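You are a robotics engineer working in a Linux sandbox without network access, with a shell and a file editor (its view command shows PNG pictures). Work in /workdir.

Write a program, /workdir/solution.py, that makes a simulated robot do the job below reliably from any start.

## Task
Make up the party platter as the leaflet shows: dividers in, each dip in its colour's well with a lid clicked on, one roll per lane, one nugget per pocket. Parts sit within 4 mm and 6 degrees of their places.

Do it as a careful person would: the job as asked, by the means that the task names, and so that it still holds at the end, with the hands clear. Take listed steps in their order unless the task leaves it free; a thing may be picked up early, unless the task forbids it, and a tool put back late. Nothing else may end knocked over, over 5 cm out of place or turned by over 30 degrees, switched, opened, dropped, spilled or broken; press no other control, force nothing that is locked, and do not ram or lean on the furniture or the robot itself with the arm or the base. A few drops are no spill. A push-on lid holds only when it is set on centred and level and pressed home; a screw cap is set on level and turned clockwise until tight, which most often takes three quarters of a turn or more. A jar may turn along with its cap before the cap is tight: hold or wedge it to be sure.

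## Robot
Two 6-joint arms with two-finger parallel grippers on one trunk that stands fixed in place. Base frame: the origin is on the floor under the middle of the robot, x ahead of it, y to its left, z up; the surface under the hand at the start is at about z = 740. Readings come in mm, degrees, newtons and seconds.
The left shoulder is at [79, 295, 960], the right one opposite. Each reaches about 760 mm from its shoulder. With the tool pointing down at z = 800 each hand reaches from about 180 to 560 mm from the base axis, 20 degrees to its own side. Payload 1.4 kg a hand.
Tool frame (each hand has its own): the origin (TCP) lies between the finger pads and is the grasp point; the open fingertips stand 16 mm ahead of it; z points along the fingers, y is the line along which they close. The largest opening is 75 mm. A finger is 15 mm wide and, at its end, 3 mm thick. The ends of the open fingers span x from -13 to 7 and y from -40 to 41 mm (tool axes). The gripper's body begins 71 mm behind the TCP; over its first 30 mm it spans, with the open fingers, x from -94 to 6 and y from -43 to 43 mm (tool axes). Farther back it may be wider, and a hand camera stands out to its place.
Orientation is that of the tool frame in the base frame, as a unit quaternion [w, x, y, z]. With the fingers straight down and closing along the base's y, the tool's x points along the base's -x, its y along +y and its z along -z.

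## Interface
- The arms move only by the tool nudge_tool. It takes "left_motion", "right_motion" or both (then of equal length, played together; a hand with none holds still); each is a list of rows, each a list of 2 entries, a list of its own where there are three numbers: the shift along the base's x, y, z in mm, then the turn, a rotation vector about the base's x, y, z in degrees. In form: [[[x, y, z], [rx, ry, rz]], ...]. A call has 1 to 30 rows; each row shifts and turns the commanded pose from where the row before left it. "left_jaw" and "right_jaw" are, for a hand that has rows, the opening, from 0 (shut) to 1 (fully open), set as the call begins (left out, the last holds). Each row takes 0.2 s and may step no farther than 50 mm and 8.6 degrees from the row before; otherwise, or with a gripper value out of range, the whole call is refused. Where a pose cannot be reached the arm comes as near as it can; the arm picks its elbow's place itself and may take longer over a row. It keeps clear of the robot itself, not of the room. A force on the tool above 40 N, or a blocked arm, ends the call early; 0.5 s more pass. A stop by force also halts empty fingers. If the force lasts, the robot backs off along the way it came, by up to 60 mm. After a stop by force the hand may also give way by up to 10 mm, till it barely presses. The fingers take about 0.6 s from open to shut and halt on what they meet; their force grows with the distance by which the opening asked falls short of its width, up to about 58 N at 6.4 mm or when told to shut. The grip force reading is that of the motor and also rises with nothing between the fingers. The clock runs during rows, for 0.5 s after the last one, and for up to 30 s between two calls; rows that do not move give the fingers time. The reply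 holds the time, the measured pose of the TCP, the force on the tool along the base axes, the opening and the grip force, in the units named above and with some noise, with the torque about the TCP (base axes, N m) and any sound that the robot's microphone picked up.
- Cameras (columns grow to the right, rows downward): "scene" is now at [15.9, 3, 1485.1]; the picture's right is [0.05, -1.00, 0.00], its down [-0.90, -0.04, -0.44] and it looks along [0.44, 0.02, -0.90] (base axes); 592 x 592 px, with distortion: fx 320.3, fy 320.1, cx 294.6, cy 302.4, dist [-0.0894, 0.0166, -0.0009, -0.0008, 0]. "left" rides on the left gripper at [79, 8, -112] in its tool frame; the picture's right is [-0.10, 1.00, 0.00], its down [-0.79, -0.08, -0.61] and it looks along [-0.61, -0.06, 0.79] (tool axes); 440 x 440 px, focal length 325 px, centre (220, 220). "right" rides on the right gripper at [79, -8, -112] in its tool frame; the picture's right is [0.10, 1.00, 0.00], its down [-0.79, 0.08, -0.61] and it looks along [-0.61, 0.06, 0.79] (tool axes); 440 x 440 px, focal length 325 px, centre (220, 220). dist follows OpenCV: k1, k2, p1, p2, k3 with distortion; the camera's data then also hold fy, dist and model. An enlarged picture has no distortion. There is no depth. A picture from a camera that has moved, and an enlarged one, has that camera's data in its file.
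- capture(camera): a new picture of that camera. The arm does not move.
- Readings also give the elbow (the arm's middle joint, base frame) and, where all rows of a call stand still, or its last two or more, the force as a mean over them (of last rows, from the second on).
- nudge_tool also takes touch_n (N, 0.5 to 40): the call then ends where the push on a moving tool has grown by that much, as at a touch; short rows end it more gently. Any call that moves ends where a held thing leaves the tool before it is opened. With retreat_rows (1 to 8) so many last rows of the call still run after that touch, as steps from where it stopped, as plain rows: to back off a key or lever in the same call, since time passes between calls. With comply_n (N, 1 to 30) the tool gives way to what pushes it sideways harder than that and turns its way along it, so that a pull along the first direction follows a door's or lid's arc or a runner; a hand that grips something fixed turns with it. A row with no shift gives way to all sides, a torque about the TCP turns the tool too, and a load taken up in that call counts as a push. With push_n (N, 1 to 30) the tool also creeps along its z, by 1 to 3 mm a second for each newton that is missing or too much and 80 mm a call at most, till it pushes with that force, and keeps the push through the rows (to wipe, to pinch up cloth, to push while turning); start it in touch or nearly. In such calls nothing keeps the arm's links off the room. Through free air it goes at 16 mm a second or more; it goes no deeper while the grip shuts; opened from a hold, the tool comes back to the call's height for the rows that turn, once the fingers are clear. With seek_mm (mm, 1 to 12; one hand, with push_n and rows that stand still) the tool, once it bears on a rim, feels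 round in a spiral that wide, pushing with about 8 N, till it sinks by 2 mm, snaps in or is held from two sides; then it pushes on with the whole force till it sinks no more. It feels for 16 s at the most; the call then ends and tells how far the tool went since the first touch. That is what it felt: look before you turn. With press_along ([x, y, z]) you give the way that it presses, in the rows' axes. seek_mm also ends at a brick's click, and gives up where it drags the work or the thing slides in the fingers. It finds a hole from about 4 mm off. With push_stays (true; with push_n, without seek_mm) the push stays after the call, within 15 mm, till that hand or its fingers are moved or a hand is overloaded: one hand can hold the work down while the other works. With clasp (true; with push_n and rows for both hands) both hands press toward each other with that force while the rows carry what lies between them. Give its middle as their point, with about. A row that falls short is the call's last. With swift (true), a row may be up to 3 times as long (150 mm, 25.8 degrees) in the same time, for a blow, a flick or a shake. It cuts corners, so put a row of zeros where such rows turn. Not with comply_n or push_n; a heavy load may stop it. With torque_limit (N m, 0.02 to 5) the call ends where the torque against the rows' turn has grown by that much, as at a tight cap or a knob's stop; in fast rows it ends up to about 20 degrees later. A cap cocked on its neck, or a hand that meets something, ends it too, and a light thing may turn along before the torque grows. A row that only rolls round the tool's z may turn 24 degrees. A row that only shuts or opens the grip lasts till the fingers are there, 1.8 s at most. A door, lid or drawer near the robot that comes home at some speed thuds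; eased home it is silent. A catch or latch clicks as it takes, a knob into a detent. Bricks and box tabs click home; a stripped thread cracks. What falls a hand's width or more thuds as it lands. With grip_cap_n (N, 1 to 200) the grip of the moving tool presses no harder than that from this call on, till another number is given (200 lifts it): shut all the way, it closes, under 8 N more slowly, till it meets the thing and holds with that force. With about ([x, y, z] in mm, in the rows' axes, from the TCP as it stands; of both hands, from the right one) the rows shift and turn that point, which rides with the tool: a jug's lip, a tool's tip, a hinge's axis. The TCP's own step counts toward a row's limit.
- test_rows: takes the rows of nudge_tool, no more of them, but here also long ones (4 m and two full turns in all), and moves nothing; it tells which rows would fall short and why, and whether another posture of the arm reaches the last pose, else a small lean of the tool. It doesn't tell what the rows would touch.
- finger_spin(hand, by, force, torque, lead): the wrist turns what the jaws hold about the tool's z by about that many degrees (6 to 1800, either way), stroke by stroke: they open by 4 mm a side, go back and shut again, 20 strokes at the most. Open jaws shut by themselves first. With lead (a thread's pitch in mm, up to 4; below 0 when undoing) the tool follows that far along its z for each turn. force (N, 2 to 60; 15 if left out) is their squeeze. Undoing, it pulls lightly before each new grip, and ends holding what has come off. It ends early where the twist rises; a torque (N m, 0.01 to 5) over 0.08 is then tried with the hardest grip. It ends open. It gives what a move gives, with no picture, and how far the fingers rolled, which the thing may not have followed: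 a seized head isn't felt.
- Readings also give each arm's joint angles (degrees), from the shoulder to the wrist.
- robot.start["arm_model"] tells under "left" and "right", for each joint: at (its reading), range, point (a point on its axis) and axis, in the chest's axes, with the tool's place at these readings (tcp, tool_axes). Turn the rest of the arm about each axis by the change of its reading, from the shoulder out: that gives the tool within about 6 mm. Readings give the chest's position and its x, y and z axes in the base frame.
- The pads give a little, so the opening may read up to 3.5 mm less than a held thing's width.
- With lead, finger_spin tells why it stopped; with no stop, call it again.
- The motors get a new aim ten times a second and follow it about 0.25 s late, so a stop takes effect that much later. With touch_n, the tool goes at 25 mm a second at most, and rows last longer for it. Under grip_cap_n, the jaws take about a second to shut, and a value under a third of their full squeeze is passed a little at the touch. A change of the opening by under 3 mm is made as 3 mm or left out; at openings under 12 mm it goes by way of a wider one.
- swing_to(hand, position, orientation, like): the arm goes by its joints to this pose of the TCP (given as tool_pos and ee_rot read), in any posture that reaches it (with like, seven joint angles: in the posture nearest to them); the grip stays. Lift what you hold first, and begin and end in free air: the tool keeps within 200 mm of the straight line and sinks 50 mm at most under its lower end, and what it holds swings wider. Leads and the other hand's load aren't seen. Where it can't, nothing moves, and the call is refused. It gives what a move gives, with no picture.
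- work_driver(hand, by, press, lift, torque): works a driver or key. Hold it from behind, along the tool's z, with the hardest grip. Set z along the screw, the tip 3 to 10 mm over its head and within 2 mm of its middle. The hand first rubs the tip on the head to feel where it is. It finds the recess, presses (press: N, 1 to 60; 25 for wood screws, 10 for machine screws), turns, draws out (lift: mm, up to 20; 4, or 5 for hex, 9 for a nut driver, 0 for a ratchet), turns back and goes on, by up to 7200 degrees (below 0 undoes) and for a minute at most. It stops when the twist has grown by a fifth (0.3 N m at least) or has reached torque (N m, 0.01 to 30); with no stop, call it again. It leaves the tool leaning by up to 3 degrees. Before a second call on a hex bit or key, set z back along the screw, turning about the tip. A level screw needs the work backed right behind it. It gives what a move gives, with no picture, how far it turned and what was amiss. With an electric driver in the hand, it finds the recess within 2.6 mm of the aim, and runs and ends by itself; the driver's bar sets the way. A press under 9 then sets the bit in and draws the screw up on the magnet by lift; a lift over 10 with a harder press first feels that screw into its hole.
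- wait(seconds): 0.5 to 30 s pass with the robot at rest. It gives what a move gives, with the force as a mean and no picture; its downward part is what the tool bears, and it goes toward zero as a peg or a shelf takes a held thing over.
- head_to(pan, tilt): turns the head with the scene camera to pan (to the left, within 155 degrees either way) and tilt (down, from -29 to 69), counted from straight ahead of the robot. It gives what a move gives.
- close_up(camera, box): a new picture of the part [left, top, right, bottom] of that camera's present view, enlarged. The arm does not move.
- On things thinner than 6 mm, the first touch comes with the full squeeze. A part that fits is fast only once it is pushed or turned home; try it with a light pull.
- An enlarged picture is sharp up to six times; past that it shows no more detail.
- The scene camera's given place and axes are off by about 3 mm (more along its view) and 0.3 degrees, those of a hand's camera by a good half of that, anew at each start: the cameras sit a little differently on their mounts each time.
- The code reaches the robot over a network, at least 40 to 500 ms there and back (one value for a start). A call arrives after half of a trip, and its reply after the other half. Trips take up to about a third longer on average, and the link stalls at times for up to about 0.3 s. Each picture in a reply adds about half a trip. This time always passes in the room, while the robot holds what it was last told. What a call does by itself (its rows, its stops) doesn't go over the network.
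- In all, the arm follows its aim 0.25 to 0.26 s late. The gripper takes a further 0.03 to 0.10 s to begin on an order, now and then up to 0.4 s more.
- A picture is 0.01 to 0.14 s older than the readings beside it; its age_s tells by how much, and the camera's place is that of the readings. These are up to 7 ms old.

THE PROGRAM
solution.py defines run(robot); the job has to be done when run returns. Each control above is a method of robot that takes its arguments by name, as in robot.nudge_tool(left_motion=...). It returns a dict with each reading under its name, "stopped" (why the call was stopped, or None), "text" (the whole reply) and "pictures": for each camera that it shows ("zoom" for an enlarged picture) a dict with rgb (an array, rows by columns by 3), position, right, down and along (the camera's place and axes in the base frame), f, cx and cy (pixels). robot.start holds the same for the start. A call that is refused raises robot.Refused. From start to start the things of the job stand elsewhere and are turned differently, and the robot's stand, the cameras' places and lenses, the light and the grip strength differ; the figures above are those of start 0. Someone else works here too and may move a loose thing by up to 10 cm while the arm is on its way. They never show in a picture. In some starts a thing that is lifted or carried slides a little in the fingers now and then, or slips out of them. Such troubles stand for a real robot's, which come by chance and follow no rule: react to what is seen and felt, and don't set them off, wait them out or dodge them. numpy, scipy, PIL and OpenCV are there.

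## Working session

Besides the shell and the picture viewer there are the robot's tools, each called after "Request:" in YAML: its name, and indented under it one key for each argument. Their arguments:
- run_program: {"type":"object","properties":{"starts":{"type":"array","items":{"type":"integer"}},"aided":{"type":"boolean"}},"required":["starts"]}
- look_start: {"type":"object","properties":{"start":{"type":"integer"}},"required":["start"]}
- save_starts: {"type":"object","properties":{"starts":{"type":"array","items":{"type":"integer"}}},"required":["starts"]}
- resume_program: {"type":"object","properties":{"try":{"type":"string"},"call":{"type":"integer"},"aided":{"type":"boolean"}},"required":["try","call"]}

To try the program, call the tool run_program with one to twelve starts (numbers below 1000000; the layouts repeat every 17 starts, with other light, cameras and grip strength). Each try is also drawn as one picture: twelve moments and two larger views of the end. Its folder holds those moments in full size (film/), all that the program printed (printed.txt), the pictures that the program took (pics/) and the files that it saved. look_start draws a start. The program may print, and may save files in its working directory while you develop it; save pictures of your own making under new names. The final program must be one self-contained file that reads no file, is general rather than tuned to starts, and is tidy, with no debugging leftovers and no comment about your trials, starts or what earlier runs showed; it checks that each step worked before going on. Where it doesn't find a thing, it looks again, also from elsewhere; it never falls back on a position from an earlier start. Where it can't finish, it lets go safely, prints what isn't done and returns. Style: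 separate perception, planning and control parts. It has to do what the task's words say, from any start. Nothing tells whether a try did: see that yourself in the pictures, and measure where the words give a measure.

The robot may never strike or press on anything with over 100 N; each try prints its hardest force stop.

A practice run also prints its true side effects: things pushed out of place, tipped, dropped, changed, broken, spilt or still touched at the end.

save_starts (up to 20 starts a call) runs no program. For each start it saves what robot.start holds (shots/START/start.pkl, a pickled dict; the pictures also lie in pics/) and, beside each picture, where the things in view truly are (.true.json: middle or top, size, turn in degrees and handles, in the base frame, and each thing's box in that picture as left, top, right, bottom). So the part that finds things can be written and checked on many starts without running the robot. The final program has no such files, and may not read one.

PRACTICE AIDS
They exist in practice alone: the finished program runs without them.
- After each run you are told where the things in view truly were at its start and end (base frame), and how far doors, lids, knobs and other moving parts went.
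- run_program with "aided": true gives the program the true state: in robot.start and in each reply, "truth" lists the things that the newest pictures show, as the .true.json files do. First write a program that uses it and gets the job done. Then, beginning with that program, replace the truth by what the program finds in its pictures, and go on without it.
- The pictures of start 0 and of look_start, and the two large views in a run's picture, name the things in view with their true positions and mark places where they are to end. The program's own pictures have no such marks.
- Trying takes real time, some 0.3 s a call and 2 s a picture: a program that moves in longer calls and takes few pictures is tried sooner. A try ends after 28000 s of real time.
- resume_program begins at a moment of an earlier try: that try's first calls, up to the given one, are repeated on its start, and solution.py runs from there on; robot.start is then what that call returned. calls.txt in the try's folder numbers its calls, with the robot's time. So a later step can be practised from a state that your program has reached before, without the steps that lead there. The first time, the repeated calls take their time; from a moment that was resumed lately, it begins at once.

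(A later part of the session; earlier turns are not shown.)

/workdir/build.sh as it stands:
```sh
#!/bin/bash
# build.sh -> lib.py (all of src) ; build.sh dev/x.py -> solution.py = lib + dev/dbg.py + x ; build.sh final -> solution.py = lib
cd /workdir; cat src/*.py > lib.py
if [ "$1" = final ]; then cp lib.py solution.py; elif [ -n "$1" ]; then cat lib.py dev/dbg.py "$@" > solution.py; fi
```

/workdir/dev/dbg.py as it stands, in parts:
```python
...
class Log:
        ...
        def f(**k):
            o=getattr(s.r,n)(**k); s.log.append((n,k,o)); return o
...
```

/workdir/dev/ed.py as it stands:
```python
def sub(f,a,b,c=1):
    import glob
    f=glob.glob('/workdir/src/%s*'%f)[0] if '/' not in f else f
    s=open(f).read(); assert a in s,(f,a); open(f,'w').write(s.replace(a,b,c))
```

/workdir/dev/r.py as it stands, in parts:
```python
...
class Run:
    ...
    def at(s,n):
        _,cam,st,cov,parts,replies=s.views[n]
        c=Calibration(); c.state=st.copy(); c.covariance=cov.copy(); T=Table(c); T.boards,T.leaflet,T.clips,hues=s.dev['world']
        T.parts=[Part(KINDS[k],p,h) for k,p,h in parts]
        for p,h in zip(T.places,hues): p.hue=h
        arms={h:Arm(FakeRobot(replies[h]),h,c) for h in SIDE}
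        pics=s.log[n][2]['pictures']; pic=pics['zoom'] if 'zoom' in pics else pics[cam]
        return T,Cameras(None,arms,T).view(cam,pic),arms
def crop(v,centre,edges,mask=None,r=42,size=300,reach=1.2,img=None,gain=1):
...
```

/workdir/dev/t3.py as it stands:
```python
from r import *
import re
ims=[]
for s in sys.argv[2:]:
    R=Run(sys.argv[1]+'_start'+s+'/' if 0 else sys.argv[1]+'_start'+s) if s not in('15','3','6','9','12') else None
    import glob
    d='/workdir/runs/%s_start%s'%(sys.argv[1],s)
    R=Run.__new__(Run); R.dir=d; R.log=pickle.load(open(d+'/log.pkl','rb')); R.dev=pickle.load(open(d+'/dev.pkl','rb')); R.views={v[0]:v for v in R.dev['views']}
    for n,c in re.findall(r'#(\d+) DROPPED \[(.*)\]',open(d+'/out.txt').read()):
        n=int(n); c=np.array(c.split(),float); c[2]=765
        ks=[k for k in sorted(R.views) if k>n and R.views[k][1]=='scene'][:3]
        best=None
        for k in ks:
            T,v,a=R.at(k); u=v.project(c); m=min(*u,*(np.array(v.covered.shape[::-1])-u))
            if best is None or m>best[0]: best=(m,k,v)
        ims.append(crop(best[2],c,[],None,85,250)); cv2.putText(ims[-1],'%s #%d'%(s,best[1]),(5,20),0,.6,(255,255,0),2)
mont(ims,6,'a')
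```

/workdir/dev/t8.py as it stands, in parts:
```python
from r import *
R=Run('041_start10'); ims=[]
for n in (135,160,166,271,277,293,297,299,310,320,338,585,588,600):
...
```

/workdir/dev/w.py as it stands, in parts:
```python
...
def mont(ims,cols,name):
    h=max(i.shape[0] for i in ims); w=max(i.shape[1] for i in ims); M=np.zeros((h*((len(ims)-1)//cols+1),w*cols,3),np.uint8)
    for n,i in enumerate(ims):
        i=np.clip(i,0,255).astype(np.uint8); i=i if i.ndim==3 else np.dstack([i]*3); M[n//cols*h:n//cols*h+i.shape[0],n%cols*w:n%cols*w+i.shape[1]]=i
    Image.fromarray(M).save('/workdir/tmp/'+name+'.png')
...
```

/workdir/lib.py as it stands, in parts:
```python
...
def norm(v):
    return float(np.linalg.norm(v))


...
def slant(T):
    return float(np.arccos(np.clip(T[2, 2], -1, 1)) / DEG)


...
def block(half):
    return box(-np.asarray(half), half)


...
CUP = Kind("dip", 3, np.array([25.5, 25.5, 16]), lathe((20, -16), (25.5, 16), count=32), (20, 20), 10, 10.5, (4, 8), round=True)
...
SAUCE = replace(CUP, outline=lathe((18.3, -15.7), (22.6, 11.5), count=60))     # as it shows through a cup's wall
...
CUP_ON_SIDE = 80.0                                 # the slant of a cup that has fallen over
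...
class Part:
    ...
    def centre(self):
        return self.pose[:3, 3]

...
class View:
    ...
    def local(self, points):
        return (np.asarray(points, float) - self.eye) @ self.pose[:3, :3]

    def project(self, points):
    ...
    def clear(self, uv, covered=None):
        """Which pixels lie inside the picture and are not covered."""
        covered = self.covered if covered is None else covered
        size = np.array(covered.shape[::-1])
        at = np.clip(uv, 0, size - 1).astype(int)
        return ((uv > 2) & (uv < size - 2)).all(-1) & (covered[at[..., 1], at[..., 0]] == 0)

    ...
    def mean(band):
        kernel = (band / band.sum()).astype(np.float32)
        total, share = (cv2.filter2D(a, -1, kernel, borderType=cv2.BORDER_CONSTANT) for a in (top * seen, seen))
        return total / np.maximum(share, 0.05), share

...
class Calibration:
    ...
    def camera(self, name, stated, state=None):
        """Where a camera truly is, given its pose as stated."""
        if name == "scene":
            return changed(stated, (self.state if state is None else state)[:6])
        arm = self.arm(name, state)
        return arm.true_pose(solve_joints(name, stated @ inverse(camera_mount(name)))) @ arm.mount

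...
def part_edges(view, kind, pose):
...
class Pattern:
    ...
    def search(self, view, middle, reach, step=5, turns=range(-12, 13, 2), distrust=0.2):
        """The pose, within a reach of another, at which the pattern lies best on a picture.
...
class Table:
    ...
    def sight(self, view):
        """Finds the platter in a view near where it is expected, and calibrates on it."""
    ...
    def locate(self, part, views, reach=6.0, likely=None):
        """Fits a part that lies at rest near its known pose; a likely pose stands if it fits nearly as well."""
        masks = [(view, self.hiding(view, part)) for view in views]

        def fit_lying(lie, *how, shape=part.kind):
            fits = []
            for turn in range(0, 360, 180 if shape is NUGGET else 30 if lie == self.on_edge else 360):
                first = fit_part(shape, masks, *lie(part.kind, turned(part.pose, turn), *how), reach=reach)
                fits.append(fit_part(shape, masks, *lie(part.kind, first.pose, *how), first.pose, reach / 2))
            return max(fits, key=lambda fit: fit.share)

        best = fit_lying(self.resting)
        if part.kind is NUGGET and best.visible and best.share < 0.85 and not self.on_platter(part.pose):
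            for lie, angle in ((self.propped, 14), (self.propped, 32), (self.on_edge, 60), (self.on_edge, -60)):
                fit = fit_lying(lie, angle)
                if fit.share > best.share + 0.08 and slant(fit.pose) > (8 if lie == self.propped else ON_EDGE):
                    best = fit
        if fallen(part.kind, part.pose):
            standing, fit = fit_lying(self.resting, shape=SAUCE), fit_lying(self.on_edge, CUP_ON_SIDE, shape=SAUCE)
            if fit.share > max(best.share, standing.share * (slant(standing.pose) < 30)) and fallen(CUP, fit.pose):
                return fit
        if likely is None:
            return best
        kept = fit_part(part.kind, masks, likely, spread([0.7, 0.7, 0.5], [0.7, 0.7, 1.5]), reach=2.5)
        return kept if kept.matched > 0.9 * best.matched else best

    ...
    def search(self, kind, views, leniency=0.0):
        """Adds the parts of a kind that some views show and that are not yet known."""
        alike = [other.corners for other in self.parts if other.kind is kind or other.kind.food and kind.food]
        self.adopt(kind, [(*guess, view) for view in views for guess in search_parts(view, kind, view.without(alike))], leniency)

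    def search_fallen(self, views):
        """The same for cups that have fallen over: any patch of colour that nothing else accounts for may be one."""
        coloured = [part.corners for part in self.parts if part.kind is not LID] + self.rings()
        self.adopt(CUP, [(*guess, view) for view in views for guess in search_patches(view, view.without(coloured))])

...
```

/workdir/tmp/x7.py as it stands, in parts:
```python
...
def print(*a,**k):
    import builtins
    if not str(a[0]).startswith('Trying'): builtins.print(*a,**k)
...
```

View /workdir/tmp/a.png

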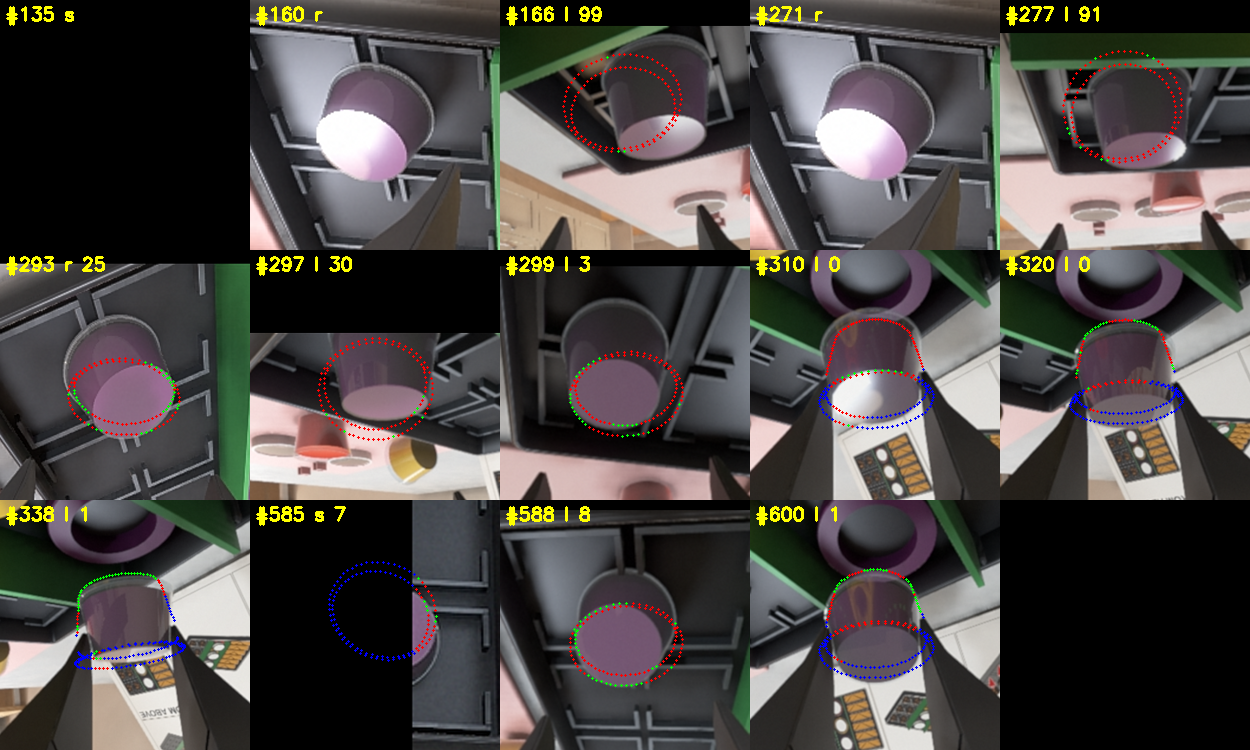

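View /workdir/tmp/b.png

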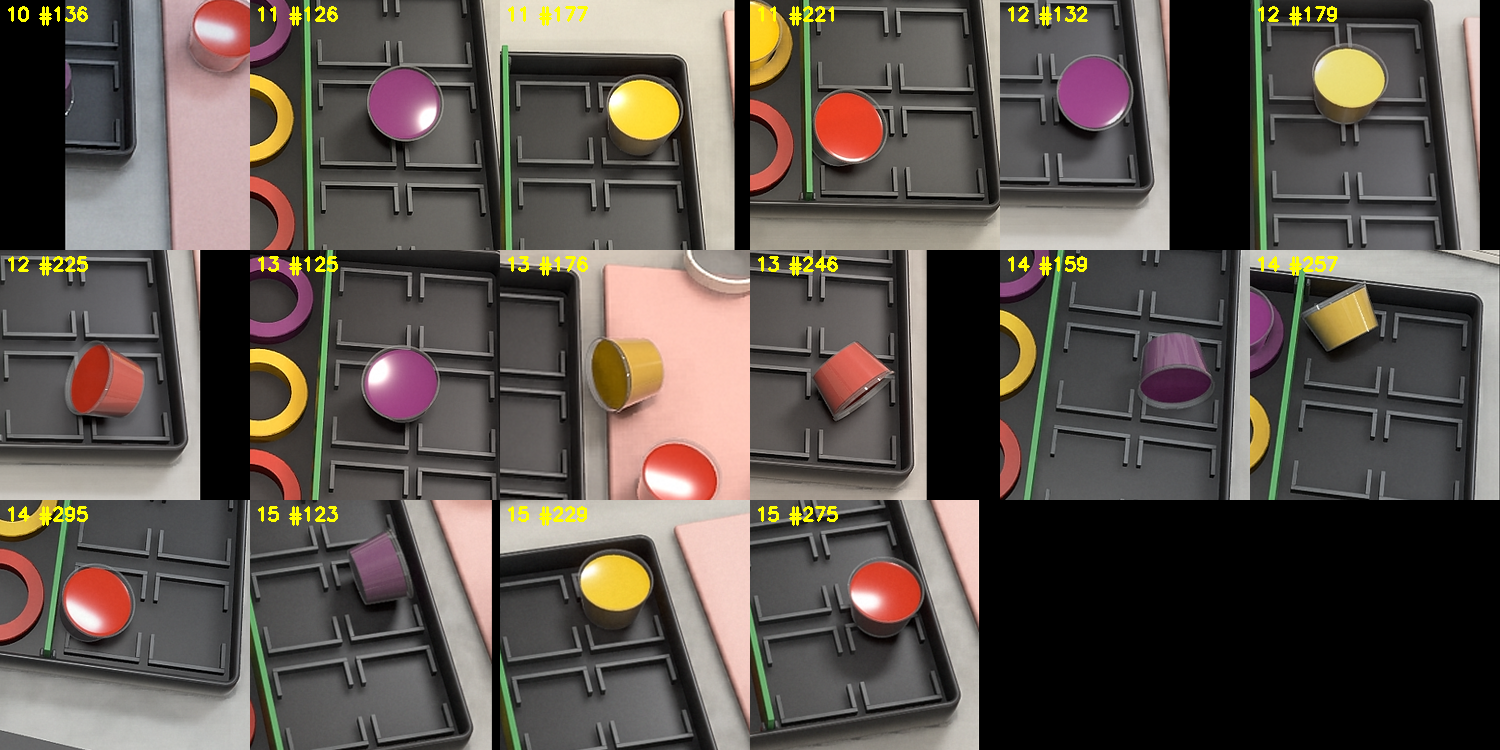

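```bash
cd /workdir && cat src/30_parts.py && cat src/10_geometry.py | sed -n 1,142p && cat dev/trace.py dev/dbg.py
```

```text
# ======================================================================================
# The platter and its parts
# ======================================================================================

TABLE = 740.0
BOARD, BOARD_HALF = 8.0, np.array([172.5, 128.0])
BOARD_TOP = block([*BOARD_HALF, 0])[[0, 2, 6, 4]] + UP * BOARD
LEAFLET = np.array([(x, y, z) for y in (-210, 210) for x, z in ((0, 0), (150, 262), (190, 0))], float)

# The platter's frame lies on the table under its middle, with y toward the lanes.
PLATTER_HALF = np.array([125.1, 170.0])
FLOOR, RIB_TOP, RING_TOP, RIM_TOP = 6.0, 11.2, 16.4, 26.6
RING_INNER, RING_OUTER = 22.45, 33.95
WELLS = [(x, 0.0) for x in (78.0, 0.0, -78.0)]
SLOTS = [(0.0, 42.4), (0.0, -42.4)]
LANE_PITCH, RIB_SPAN = 39.45, (62.4, 149.1)
LANES = [(k * LANE_PITCH, 106.0) for k in (2.5, 1.5, 0.5, -0.5, -1.5, -2.5)]
POCKETS = [(x, y) for y in (-136.0, -78.0) for x in (78.0, 0.0, -78.0)]
POCKET_HALF = np.array([31.5, 24.5])


def platter_relief(points):
    """The platter's height at points of its own frame."""
    x, y = points[..., 0], points[..., 1]
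    rim = outside_box(points, PLATTER_HALF)
    low_walls = (abs(wrap(x, LANE_PITCH)) < 1.7) & (y > RIB_SPAN[0]) & (y < RIB_SPAN[1])
    high_walls = abs(abs(y) - SLOTS[0][1]) < 6
    for pocket in POCKETS:
        low_walls |= abs(outside_box(points[..., :2] - pocket, POCKET_HALF)) < 1.7
    for well in WELLS:
        high_walls |= abs(np.hypot(x - well[0], y - well[1]) - (RING_INNER + RING_OUTER) / 2) < 6
    return np.select([rim > 0, rim > -3.2, high_walls, low_walls], [0, RIM_TOP, RING_TOP, RIB_TOP], FLOOR)


@dataclass(frozen=True, eq=False)
class Kind:
    """A sort of part. Its frame lies in its middle, with x along its length and z up."""
    name: str
    count: int
    half: np.ndarray
    hull: np.ndarray
    sole: tuple                # half the length and half the width of what it stands on
    grip_force: float
    entry: float               # how high above its place it meets the place's walls
    near_enough: tuple         # how many mm and degrees from its place it may seem to be
    round: bool = False
    outline: np.ndarray = None     # of a piece of food
    give: float = 0.0          # by how much a soft one may be squeezed in the grip

    @property
    def food(self):
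        return self.outline is not None


def lathe(*rings, count=16):
    return np.vstack([circle(count) * radius + UP * z for radius, z in rings])


def roll_shape(*half_section):
    section = np.vstack([half_section, np.multiply(half_section, (-1, 1))])
    return np.vstack([np.c_[np.full(len(section), x), section * size]
                      for x, size in ((-49.8, 0.74), (-45.1, 1), (45.1, 1), (49.8, 0.74))])


# A roll as the fingers meet it, and as it is seen, with its flanks sagging.
ROLL_HULL = roll_shape((0, 11.4), (6.4, 10.7), (10.6, 8.5), (13.3, 5.1), (14.2, 0), (13.3, -5.1), (10.6, -8.5), (6.4, -10.7), (0, -11.4))
ROLL_OUTLINE = roll_shape((4, 10.4), (10.2, 6.7), (15, -1.5), (14.3, -7), (9, -11.4))

# A nugget as it is seen, crumbs and all.
NUGGET_OUTLINE = np.array([
    [4, 0, 11], [-5.5, 3.5, 11], [1, -7, 10.5], [6.5, 6, 9.5], [-13, -1.5, 11.5], [12, -5.5, 10], [-4.5, 11, 9.5],
    [15, 4, 7.5], [7.5, -13, 9], [6.5, 13, 6.5], [-14.5, -7.5, 9], [0.5, -17.5, 6.5], [16.5, 11.5, 4],
    [-20.5, 4, 4], [18.5, -16, 4.5], [-1, 19.5, 3.5], [-17.5, -15.5, 2], [7.5, -18.5, 3], [10.5, 17, 3],
    [25.5, -9, 3], [-9, 17.5, 2.5], [23, 12.5, -1], [-23.5, 3.5, -3], [6.5, 18.5, 2], [-22, -13, 0], [-24, 0, 1],
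    [23.5, -11, -7], [-5, 18, -3], [-15.5, -14.5, -10], [23, 9, -8], [5.5, -19, -2], [-22.5, -6.5, -9],
    [24, -10, -8.5], [-9.5, 16, -4.5], [-3.5, -16, -8.5], [21.5, 14.5, -7], [-23, 3, -9], [15, -16, -6],
    [-7.5, -12.5, -11.5], [-13, 3.5, -10], [3, 8, -10.5], [7, -1, -11], [-2.5, 2.5, -11]])
NUGGET_HULL = NUGGET_OUTLINE * [0.98, 0.93, 0.96]

DIVIDER = Kind("divider", 2, np.array([120, 2, 19.0]), block([120, 2, 19]), (120, 2), 45, 21, (3.8, 3))
CUP = Kind("dip", 3, np.array([25.5, 25.5, 16]), lathe((20, -16), (25.5, 16), count=32), (20, 20), 10, 10.5, (4, 8), round=True)
LID = Kind("lid", 3, np.array([28.7, 28.7, 4.4]), lathe((28.7, -4.4), (28.7, 4.4)), (28, 28), 10, 6, (2.6, 4), round=True)
ROLL = Kind("roll", 6, np.array([50.3, 14.3, 11.5]), ROLL_HULL, (47, 5), 2.5, 9, (3.0, 4.2), outline=ROLL_OUTLINE, give=4.0)
NUGGET = Kind("nugget", 6, np.array([24.3, 17.8, 11]), NUGGET_HULL, (15, 11), 6.5, 7, (2.5, 4.2), outline=NUGGET_OUTLINE)
SAUCE_RADIUS, SAUCE_LEVEL, CUP_LIP = 23.3, 11.0, (24.2, 25.6)
SAUCE = replace(CUP, outline=lathe((18.3, -15.7), (22.6, 11.5), count=60))     # as it shows through a cup's wall
ON_EDGE = 45.0                                     # a part that slants more than this lies on its edge or its side
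CUP_ON_SIDE = 80.0                                 # the slant of a cup that has fallen over
ROLL_LEAN = 28.0                                   # a roll beside a board may lean on it by this much, unseen
LID_INNER, LID_OVERLAP = 26.1, 6.0
DIVIDER_RIDGE = 119.4, 2.0, 16.5                   # where a divider's ends and its top edge show
CLIP_RAIL = box((-110, -8, -19), (110, 8, -6))     # holds the clips in which a divider stands at first

LEAFLET_STEPS = [(DIVIDER, SLOTS), (CUP, WELLS), (LID, WELLS), (ROLL, LANES), (NUGGET, POCKETS)]


def fallen(kind, pose):
    return kind is CUP and slant(pose) > ON_EDGE


@dataclass(eq=False)
class Part:
    kind: Kind
    pose: np.ndarray
    hue: float = 0.0           # of a dip's sauce

    @property
    def centre(self):
        return self.pose[:3, 3]

    @property
    def corners(self):
        return apply(self.pose, self.kind.hull)


@dataclass(eq=False)
class Place:
    """Where the leaflet wants a part, in the platter's frame."""
    kind: Kind
    pose: np.ndarray
    hue: float = 0.0           # of a well's ring
    clicked: bool = False      # the lid at this place has gone home
    balked: bool = False       # it has been pressed in vain
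    tries: int = 0

    @classmethod
    def at(cls, kind, spot):
        foot = FLOOR + (2 * CUP.half[2] - LID_OVERLAP if kind is LID else 0)
        return cls(kind, frame((*spot, foot + kind.half[2]), rz(90 if kind is ROLL else 0)))


"""Makes up the party platter: dividers, dips, lids, rolls and nuggets, in the leaflet's order.

Lengths are in mm and angles in degrees. A pose is a 4 x 4 matrix; a small change of a pose is six
numbers, a shift and a rotation vector along the base's axes, about the pose's own origin. Most
functions of a pose also take a stack of poses.
"""
import copy
import itertools
from contextlib import suppress
from dataclasses import dataclass, replace

import cv2
import numpy as np
from scipy.optimize import linprog

# ======================================================================================
# Geometry
# ======================================================================================

UP = np.array([0.0, 0.0, 1.0])
DEG = np.pi / 180


def rot(vector):
    return cv2.Rodrigues(np.asarray(vector, float) * DEG)[0]


def rotvec(R):
    return cv2.Rodrigues(np.ascontiguousarray(R))[0].ravel() / DEG


def about_axis(axis, angle):
    angle = np.asarray(angle, float) * DEG
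    i, j = (axis + 1) % 3, (axis + 2) % 3
    R = np.zeros(angle.shape + (3, 3))
    R[..., axis, axis] = 1
    R[..., i, i] = R[..., j, j] = np.cos(angle)
    R[..., j, i], R[..., i, j] = np.sin(angle), -np.sin(angle)
    return R


def rx(angle):
    return about_axis(0, angle)


def ry(angle):
    return about_axis(1, angle)


def rz(angle):
    return about_axis(2, angle)


def frame(position=(0, 0, 0), R=np.eye(3)):
    T = np.zeros(np.broadcast_shapes(np.shape(position)[:-1], R.shape[:-2]) + (4, 4))
    T[..., :3, :3], T[..., :3, 3], T[..., 3, 3] = R, position, 1
    return T


def inverse(T):
    return frame(-T[:3, :3].T @ T[:3, 3], T[:3, :3].T)


def apply(T, points):
    points = np.asarray(points, float) @ np.swapaxes(T[..., :3, :3], -1, -2)
    return points + (T[:3, 3] if T.ndim == 2 else T[..., None, :3, 3])


def shifted(T, shift):
    return frame(T[..., :3, 3] + shift, T[..., :3, :3])


def turned(T, angle):
    """A pose turned about the upright through its origin."""
    return frame(T[:3, 3], rz(angle) @ T[:3, :3])


def changed(T, change):
    return frame(T[:3, 3] + change[:3], rot(change[3:]) @ T[:3, :3])


def difference(A, B):
    """The change that takes pose B to pose A."""
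    return np.r_[A[:3, 3] - B[:3, 3], rotvec(A[:3, :3] @ B[:3, :3].T)]


def lever(arm):
    """Turns a change about one point into the same change about a point `arm` farther on."""
    A = np.eye(6)
    A[:3, 3:] = np.cross(np.eye(3), arm).T * DEG
    return A


def norm(v):
    return float(np.linalg.norm(v))


def unit(v):
    return v / np.maximum(np.linalg.norm(v, axis=-1, keepdims=True), 1e-9)


def wrap(angle, period=360.0):
    return (angle + period / 2) % period - period / 2


def heading(T):
    return float(np.arctan2(T[1, 0], T[0, 0]) / DEG)


def slant(T):
    return float(np.arccos(np.clip(T[2, 2], -1, 1)) / DEG)


def circle(count):
    a = np.arange(count) * 2 * np.pi / count
    return np.c_[np.cos(a), np.sin(a), 0 * a]


def box(low, high):
    return np.array(list(itertools.product(*zip(low, high))), float)


def block(half):
    return box(-np.asarray(half), half)


def combinations(*choices):
    """Every way to take one of each list, as one array for each list."""
    return np.array(list(itertools.product(*choices)), float).T


def surface(low, high, step):
    """Points on the faces of a box."""
    axes = [np.linspace(a, b, int((b - a) / step) + 2) for a, b in zip(low, high)]
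    points = combinations(*axes).T
    return points[((points == low) | (points == high)).any(1)]


def ramp(value, start, end):
    return np.clip((value - start) / (end - start), 0, 1)



# ---- development tracing
import time as _t, traceback as _tb
def _desc(m):
    R=m.grip[:3,:3]; lean=np.degrees(np.arcsin(R[2,1])); tilt=np.degrees(np.arctan2(-R[2,0],-R[2,2])); yaw=np.degrees(np.arctan2(-R[0,1],R[1,1]))
    return '%s %s(%d,%d)->(%d,%d)%s c%.1f y%d t%d l%d a%d g%d/%d/%d'%(m.hand[0],m.part.kind.name,*m.part.centre[:2],*m.goal[:2,3],'' if m.place else '*',m.cost,round(yaw),round(tilt),round(lean),m.grip[0,3]*(m.part.kind in(ROLL,DIVIDER)),m.width,m.pick_gap,m.release_gap)
def _wrap(cls,name,before=None,after=None):
    f=getattr(cls,name)
    def g(*a,**k):
        c=before(*a,**k) if before else None
        o=f(*a,**k)
        if after: after(o,c,*a,**k)
        return o
    setattr(cls,name,g)
_S={'lag':[],'fits':[],'n':0}
def _n(): return '#%d'%(len(_S['log'].log)-1)
def _tr(part):
    L=_S['log'].log; tr=next((o['truth'] for _,_,o in L[::-1][:3] if o.get('truth')),None)
    if not tr: return ''
    c=[t for t in tr if part.kind.name in t['name'] and norm(np.array(t['centre'])-part.centre)<25]
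    if not c: return ''
    t=min(c,key=lambda t:norm(np.array(t['centre'])-part.centre))
    return 'ERR %s yaw %.0f tilt %s'%(part.centre-t['centre'],0 if part.kind.round else wrap(heading(part.pose)-t['yaw']-90*(part.kind is DIVIDER),180),t['tilt'])
def _ap(o,c,s,m,*a): say('  seen',_n(),difference(m.part.pose,c),_S['fit'],_tr(m.part))
def _ab(s,m,*a): say(_n(),'t%d'%s.arms[m.hand].reply['t'],'MOVE',_desc(m)); return m.part.pose
_wrap(Hands,'approach',_ab,_ap)
_fp=fit_part
def fit_part(kind,views,expected,doubt,start=None,reach=5.0):
    f=_fp(kind,views,expected,doubt,start,reach); _S['lastfit']=(kind.name,f.matched,f.visible); return f
def _loc(o,c,s,part,views,reach=6,likely=None):
    if reach==9 or _S.get('want') is part: _S['fit']=(o.matched,o.visible)
_wrap(Table,'locate',None,_loc)
def _si(o,c,s,v): say('  sight',_n(),v.camera,o,_S['pf'],difference(v.pose,c)[:3]) if not o or _S.get('v') else None
_pf=fit_platter
def fit_platter(*a,**k): f=_pf(*a,**k); _S['pf']=(f.matched,f.visible); return f
_wrap(Table,'sight',lambda s,v:v.pose,_si)
_wrap(Hands,'weigh_up_load',lambda s,p:s.load.held,lambda o,c,s,p:say('  held',_n(),difference(s.load.held,c),_S['lastfit'],'platter',_S.get('pf'),_tr(s.load.move.part)))
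def _cd(s,*a): _S['cd']=len(_S['log'].log)
_wrap(Arm,'come_down',_cd,lambda o,c,s,goal,*a:say('  down',_n(),len(_S['log'].log)-_S['cd'],'miss',difference(s.pose,goal),'' if o else 'JAM'))
_wrap(Arm,'shut',None,lambda o,c,s,force:say('  shut',s.gap,s.reply[s.hand+'_finger_force']))
_wrap(Arm,'set_gap',None,lambda o,c,s,gap:say('  gap short',_n(),gap,s.gap) if abs(gap-s.gap)>2 else None)
_wrap(Hands,'clear_tips',lambda s,arm,*a:(arm.pose,_n()),lambda o,c,s,arm,*a:say('  tips up',_n(),difference(arm.pose,c[0])[:3]) if _n()!=c[1] else None)
def print(*a,**k):
    import builtins
    if not str(a[0]).startswith('Trying'): builtins.print(*a,**k)
_wrap(Arm,'push_down',lambda s,f,**k:s.pose,lambda o,c,s,f,**k:say('  push',f,s.reply.get('heard'),difference(s.pose,c),s.reply[s.hand+'_contact_force'],s.reply['stopped'] or '',s.reply['text'].split('head pan')[1][20:] if k else ''))
def _cp(o,c,s,m): say('  put',_n(),_S['fit'],difference(m.part.pose,s.table.goal(m.place) if m.place else m.goal)[:3],np.array(s.table.miss(m.part,m.place)) if m.place else '',_tr(m.part)); _S['want']=0
_wrap(Hands,'check_put',lambda s,m:_S.update(want=m.part),_cp)
_wrap(Job,'recover',lambda s,e:say(_n(),'SETBACK',e,_S.get('fit')))
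_wrap(Job,'survey',None,lambda o,c,s:say(_n(),'survey',[len(s.table.parts_of(k)) for k,_ in LEAFLET_STEPS]))
_wrap(Hands,'look_at',None,lambda o,c,s,arm,t,*a:say(_n(),'look',arm.hand,t,bool(o)) if not o or _S.get('ready') else None)
def _rd(o,c,s): _S['ready']=1; say('ready',[len(s.table.parts_of(k)) for k,_ in LEAFLET_STEPS],'platter',s.calibration.state[30:],'offsets',s.calibration.state[9:12],s.calibration.state[21:24])
_wrap(Job,'get_ready',None,_rd)
_wrap(Table,'review',None,lambda o,c,s,v,p:say('  gone',_n(),[(q.kind.name,q.centre) for q in o]) if o else None)
def _fo(o,c,s,path,speed,gap=None,rest=2): _S['lag'].append((s.hand,c[0],np.array(path),s.joints,c[1],s.lead,speed,len(_S['log'].log)-1))
_wrap(Arm,'follow',lambda s,*a,**k:(s.joints,s.lead),_fo)
def _se(o,c,s,*a,**k):
    x={k:v for k,v in s.reply.items() if k.split('_')[0].split()[0] not in('left','right','chest','head','t','text','truth','pictures') and v}
    if x: say('  reply',_n(),x)
_wrap(Arm,'send',None,_se)
def _cv(o,c,s,camera,picture): _S.setdefault('views',[]).append((len(_S['log'].log)-1,camera,s.table.calibration.state.copy(),s.table.calibration.covariance.copy(),[(p.kind.name,p.pose,p.hue) for p in s.table.parts],{h:a.reply for h,a in s.arms.items()}))
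_wrap(Cameras,'view',None,_cv)
def _rp(s):
    T=s.table; _S['world']=(T.boards,T.leaflet,T.clips,[p.hue for p in T.places])
    say('END',_n(),'t',s.arms['left'].reply['t'],[(pl.kind.name[0],*np.round(T.miss(T.occupant(pl),pl),1).tolist()) if T.occupant(pl) else None for pl in T.places]); say('platter',s.calibration.state[30:])
_wrap(Job,'report',_rp)
_wrap(Job,'__init__',None,lambda o,c,s,r:_S.update(job=s))
_run=run
def run(robot):
    robot=_S['log']=Log(robot); t0=_t.time()
    try: _run(robot)
    except Exception: say(_tb.format_exc()); print('CRASH',_tb.format_exc()[-600:])
    finally:
        T=_S['job'].table; say('real %.0f s'%(_t.time()-t0)); robot.save(); _pk.dump({'lag':_S['lag'],'views':_S.get('views'),'world':(T.boards,T.leaflet,T.clips,[p.hue for p in T.places])},open('dev.pkl','wb'))

import pickle as _pk
np.set_printoptions(precision=1,suppress=True,linewidth=200,floatmode='fixed',sign=' ')
class Log:
    def __init__(s,robot): s.r=robot; s.log=[('start',{},robot.start)]; s.start=robot.start; s.Refused=robot.Refused
    def __getattr__(s,n):
        def f(**k):
            o=getattr(s.r,n)(**k); s.log.append((n,k,o)); return o
        return f
    def save(s): _pk.dump(s.log,open('log.pkl','wb'))
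_out=open('out.txt','w')
def say(*a): print(*a,file=_out,flush=True)
```

```bash
cd /workdir/dev && ls ../runs | grep ^040; head -12 t6.py; python3 t3.py 040 $(ls ../runs | grep ^040 | sed 's/.*start//')
```

```text
040_start12
040_start15
040_start155
040_start3
040_start6
040_start9
from r import *
CASES=[('040_start155',(313,317,319,321,323),(412,-100)),('040_start155',(200,265,269),(490,-175)),('040_start9',(290,321,324),(391,-94)),('040_start15',(133,251,253),(448,-163)),('040_start3',(280,302),(442,-272)),('040_start155',(126,152),(345,-38)),('040_start155',(424,428,432),(316,-93)),('040_start9',(123,158),(393,-141)),('040_start3',(179,237),(295,-199))]
if __name__=='__main__':
  ims=[]
  for name,ns,xy in CASES:
    R=Run(name)
    for n in ns:
        n=min(k for k in R.views if k>=n); T,v,a=R.at(n); T.sight(v)
        ims.append(crop(v,np.r_[xy,768.],[],None,55,230)); cv2.putText(ims[-1],'%s #%d %s'%(name[9:],n,v.camera[0]),(5,20),0,.6,(255,255,0),2)
  mont(ims,7,'a')
```

View /workdir/tmp/a.png

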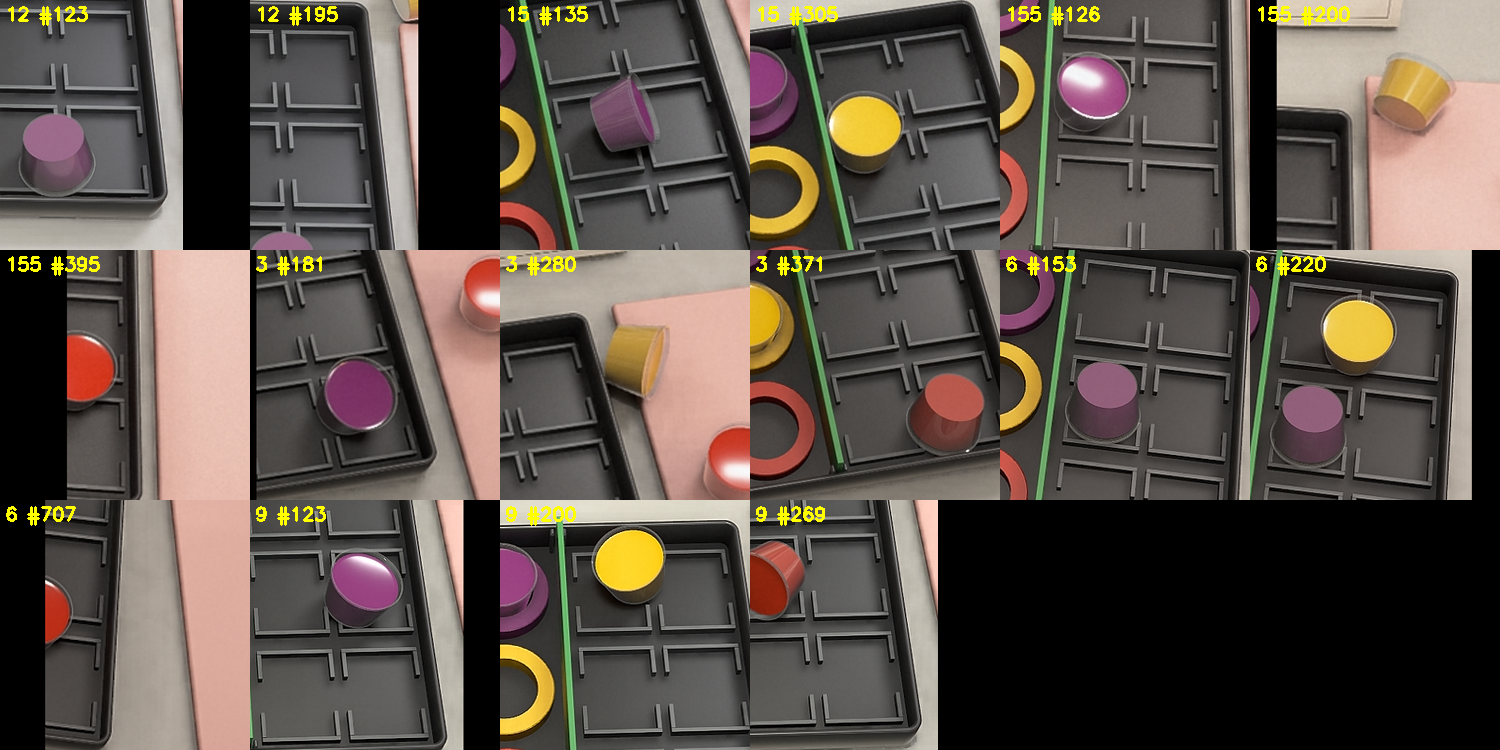

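```bash
cd /workdir && cp -r src tmp/src_041 && python3 - <<'E'
import sys
sys.path[:0]=['dev']
from ed import *
sub('60','''            standing, fit = fit_lying(self.resting, shape=SAUCE), fit_lying(self.on_edge, CUP_ON_SIDE, shape=SAUCE)
''','''            standing = fit_lying(self.resting, shape=SAUCE)
            fit = max((fit_lying(self.on_edge, angle, shape=SAUCE) for angle in (CUP_ON_SIDE, 180)), key=lambda fit: fit.share)
''')
E
./build.sh; cd dev; cat > t9.py <<'E'
from r import *
import re
CASES=[('040_start12',123,200),('040_start3',371,420),('040_start6',153,230),('041_start10',133,300)]
ims=[]
for name,a,b in CASES:
    R=Run(name); xy=None; cnt=0
    drop=[np.array(c.split(),float) for n,c in re.findall(r'#(\d+) DROPPED \[(.*)\]',open(R.dir+'/out.txt').read()) if int(n)<=a][-1]
    xy=drop[:2]
    for n in [k for k in sorted(R.views) if a<=k<=b]:
        T,v,_=R.at(n)
        c=np.r_[xy,768.]
        if not v.clear(v.project(c+block([25,25,10]))).mean()>.7 or v.local(c)[2]<0: continue
        T.sight(v)
        T.parts=[p for p in T.parts if p.kind is not CUP or norm(p.centre[:2]-xy)>70 and p.centre[2]<790]; k=len(T.parts)
        how='s'; T.search(CUP,[v]); new=[p for p in T.parts[k:] if norm(p.centre-c)<70]; T.parts=T.parts[:k]
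        if not new: T.search_fallen([v]); new=[p for p in T.parts[k:] if norm(p.centre-c)<70]; how='f'
        e=[]
        if new:
            p=new[0]; f=T.locate(p,[v],9); e=part_edges(v,SAUCE,p.pose); print(name,n,v.camera,how,p.centre,round(slant(p.pose)),(f.matched,f.visible),round(slant(f.pose)))
            if slant(p.pose)>150 and not cnt: xy=p.centre[:2]
        else: print(name,n,v.camera,'none')
        ims.append(crop(v,c,e,None,60,210)); cv2.putText(ims[-1],'%s #%d %s'%(name[9:],n,v.camera[0]),(5,20),0,.6,(255,255,0),2)
        cnt+=1
        if cnt>=(14 if name[:3]=='041' else 7): break
mont(ims,7,'a')
E
python3 t9.py
```

```text
040_start12 123 scene none
040_start12 150 scene none
040_start12 166 right none
040_start12 195 scene none
040_start3 371 scene s [ 273.4 -195.0  768.7] 67 (75, 75) 67
040_start3 392 scene none
040_start3 396 right s [ 276.1 -196.3  762.8] 165 (69, 76) 165
040_start3 398 right s [ 276.1 -196.1  762.9] 165 (73, 76) 165
040_start3 414 scene s [ 276.8 -197.1  768.6] 64 (75, 75) 65
040_start3 418 right s [ 279.2 -198.7  762.8] 168 (77, 77) 168
040_start3 420 right s [ 279.3 -199.1  762.8] 167 (76, 76) 167
040_start6 153 scene none
040_start6 158 right none
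040_start6 171 right none
040_start6 174 scene none
040_start6 200 right none
040_start6 217 right none
040_start6 220 scene s [403.2 -62.1 767.6] 5 (83, 114) 5
041_start10 136 scene none
041_start10 150 right f [376.1 -71.0 767.4] 179 (60, 60) 179
041_start10 166 left none
041_start10 171 scene none
041_start10 185 right none
041_start10 201 left none
041_start10 206 scene none
041_start10 220 right f [375.5 -70.9 767.4] 180 (58, 58) 179
041_start10 247 scene none
041_start10 261 right f [375.5 -70.8 767.4] 180 (58, 60) 179
041_start10 277 left none
041_start10 285 left none
041_start10 291 right f [375.0 -70.2 767.6] 179 (70, 71) 179
041_start10 293 right f [374.7 -70.4 767.5] 179 (76, 77) 179
```

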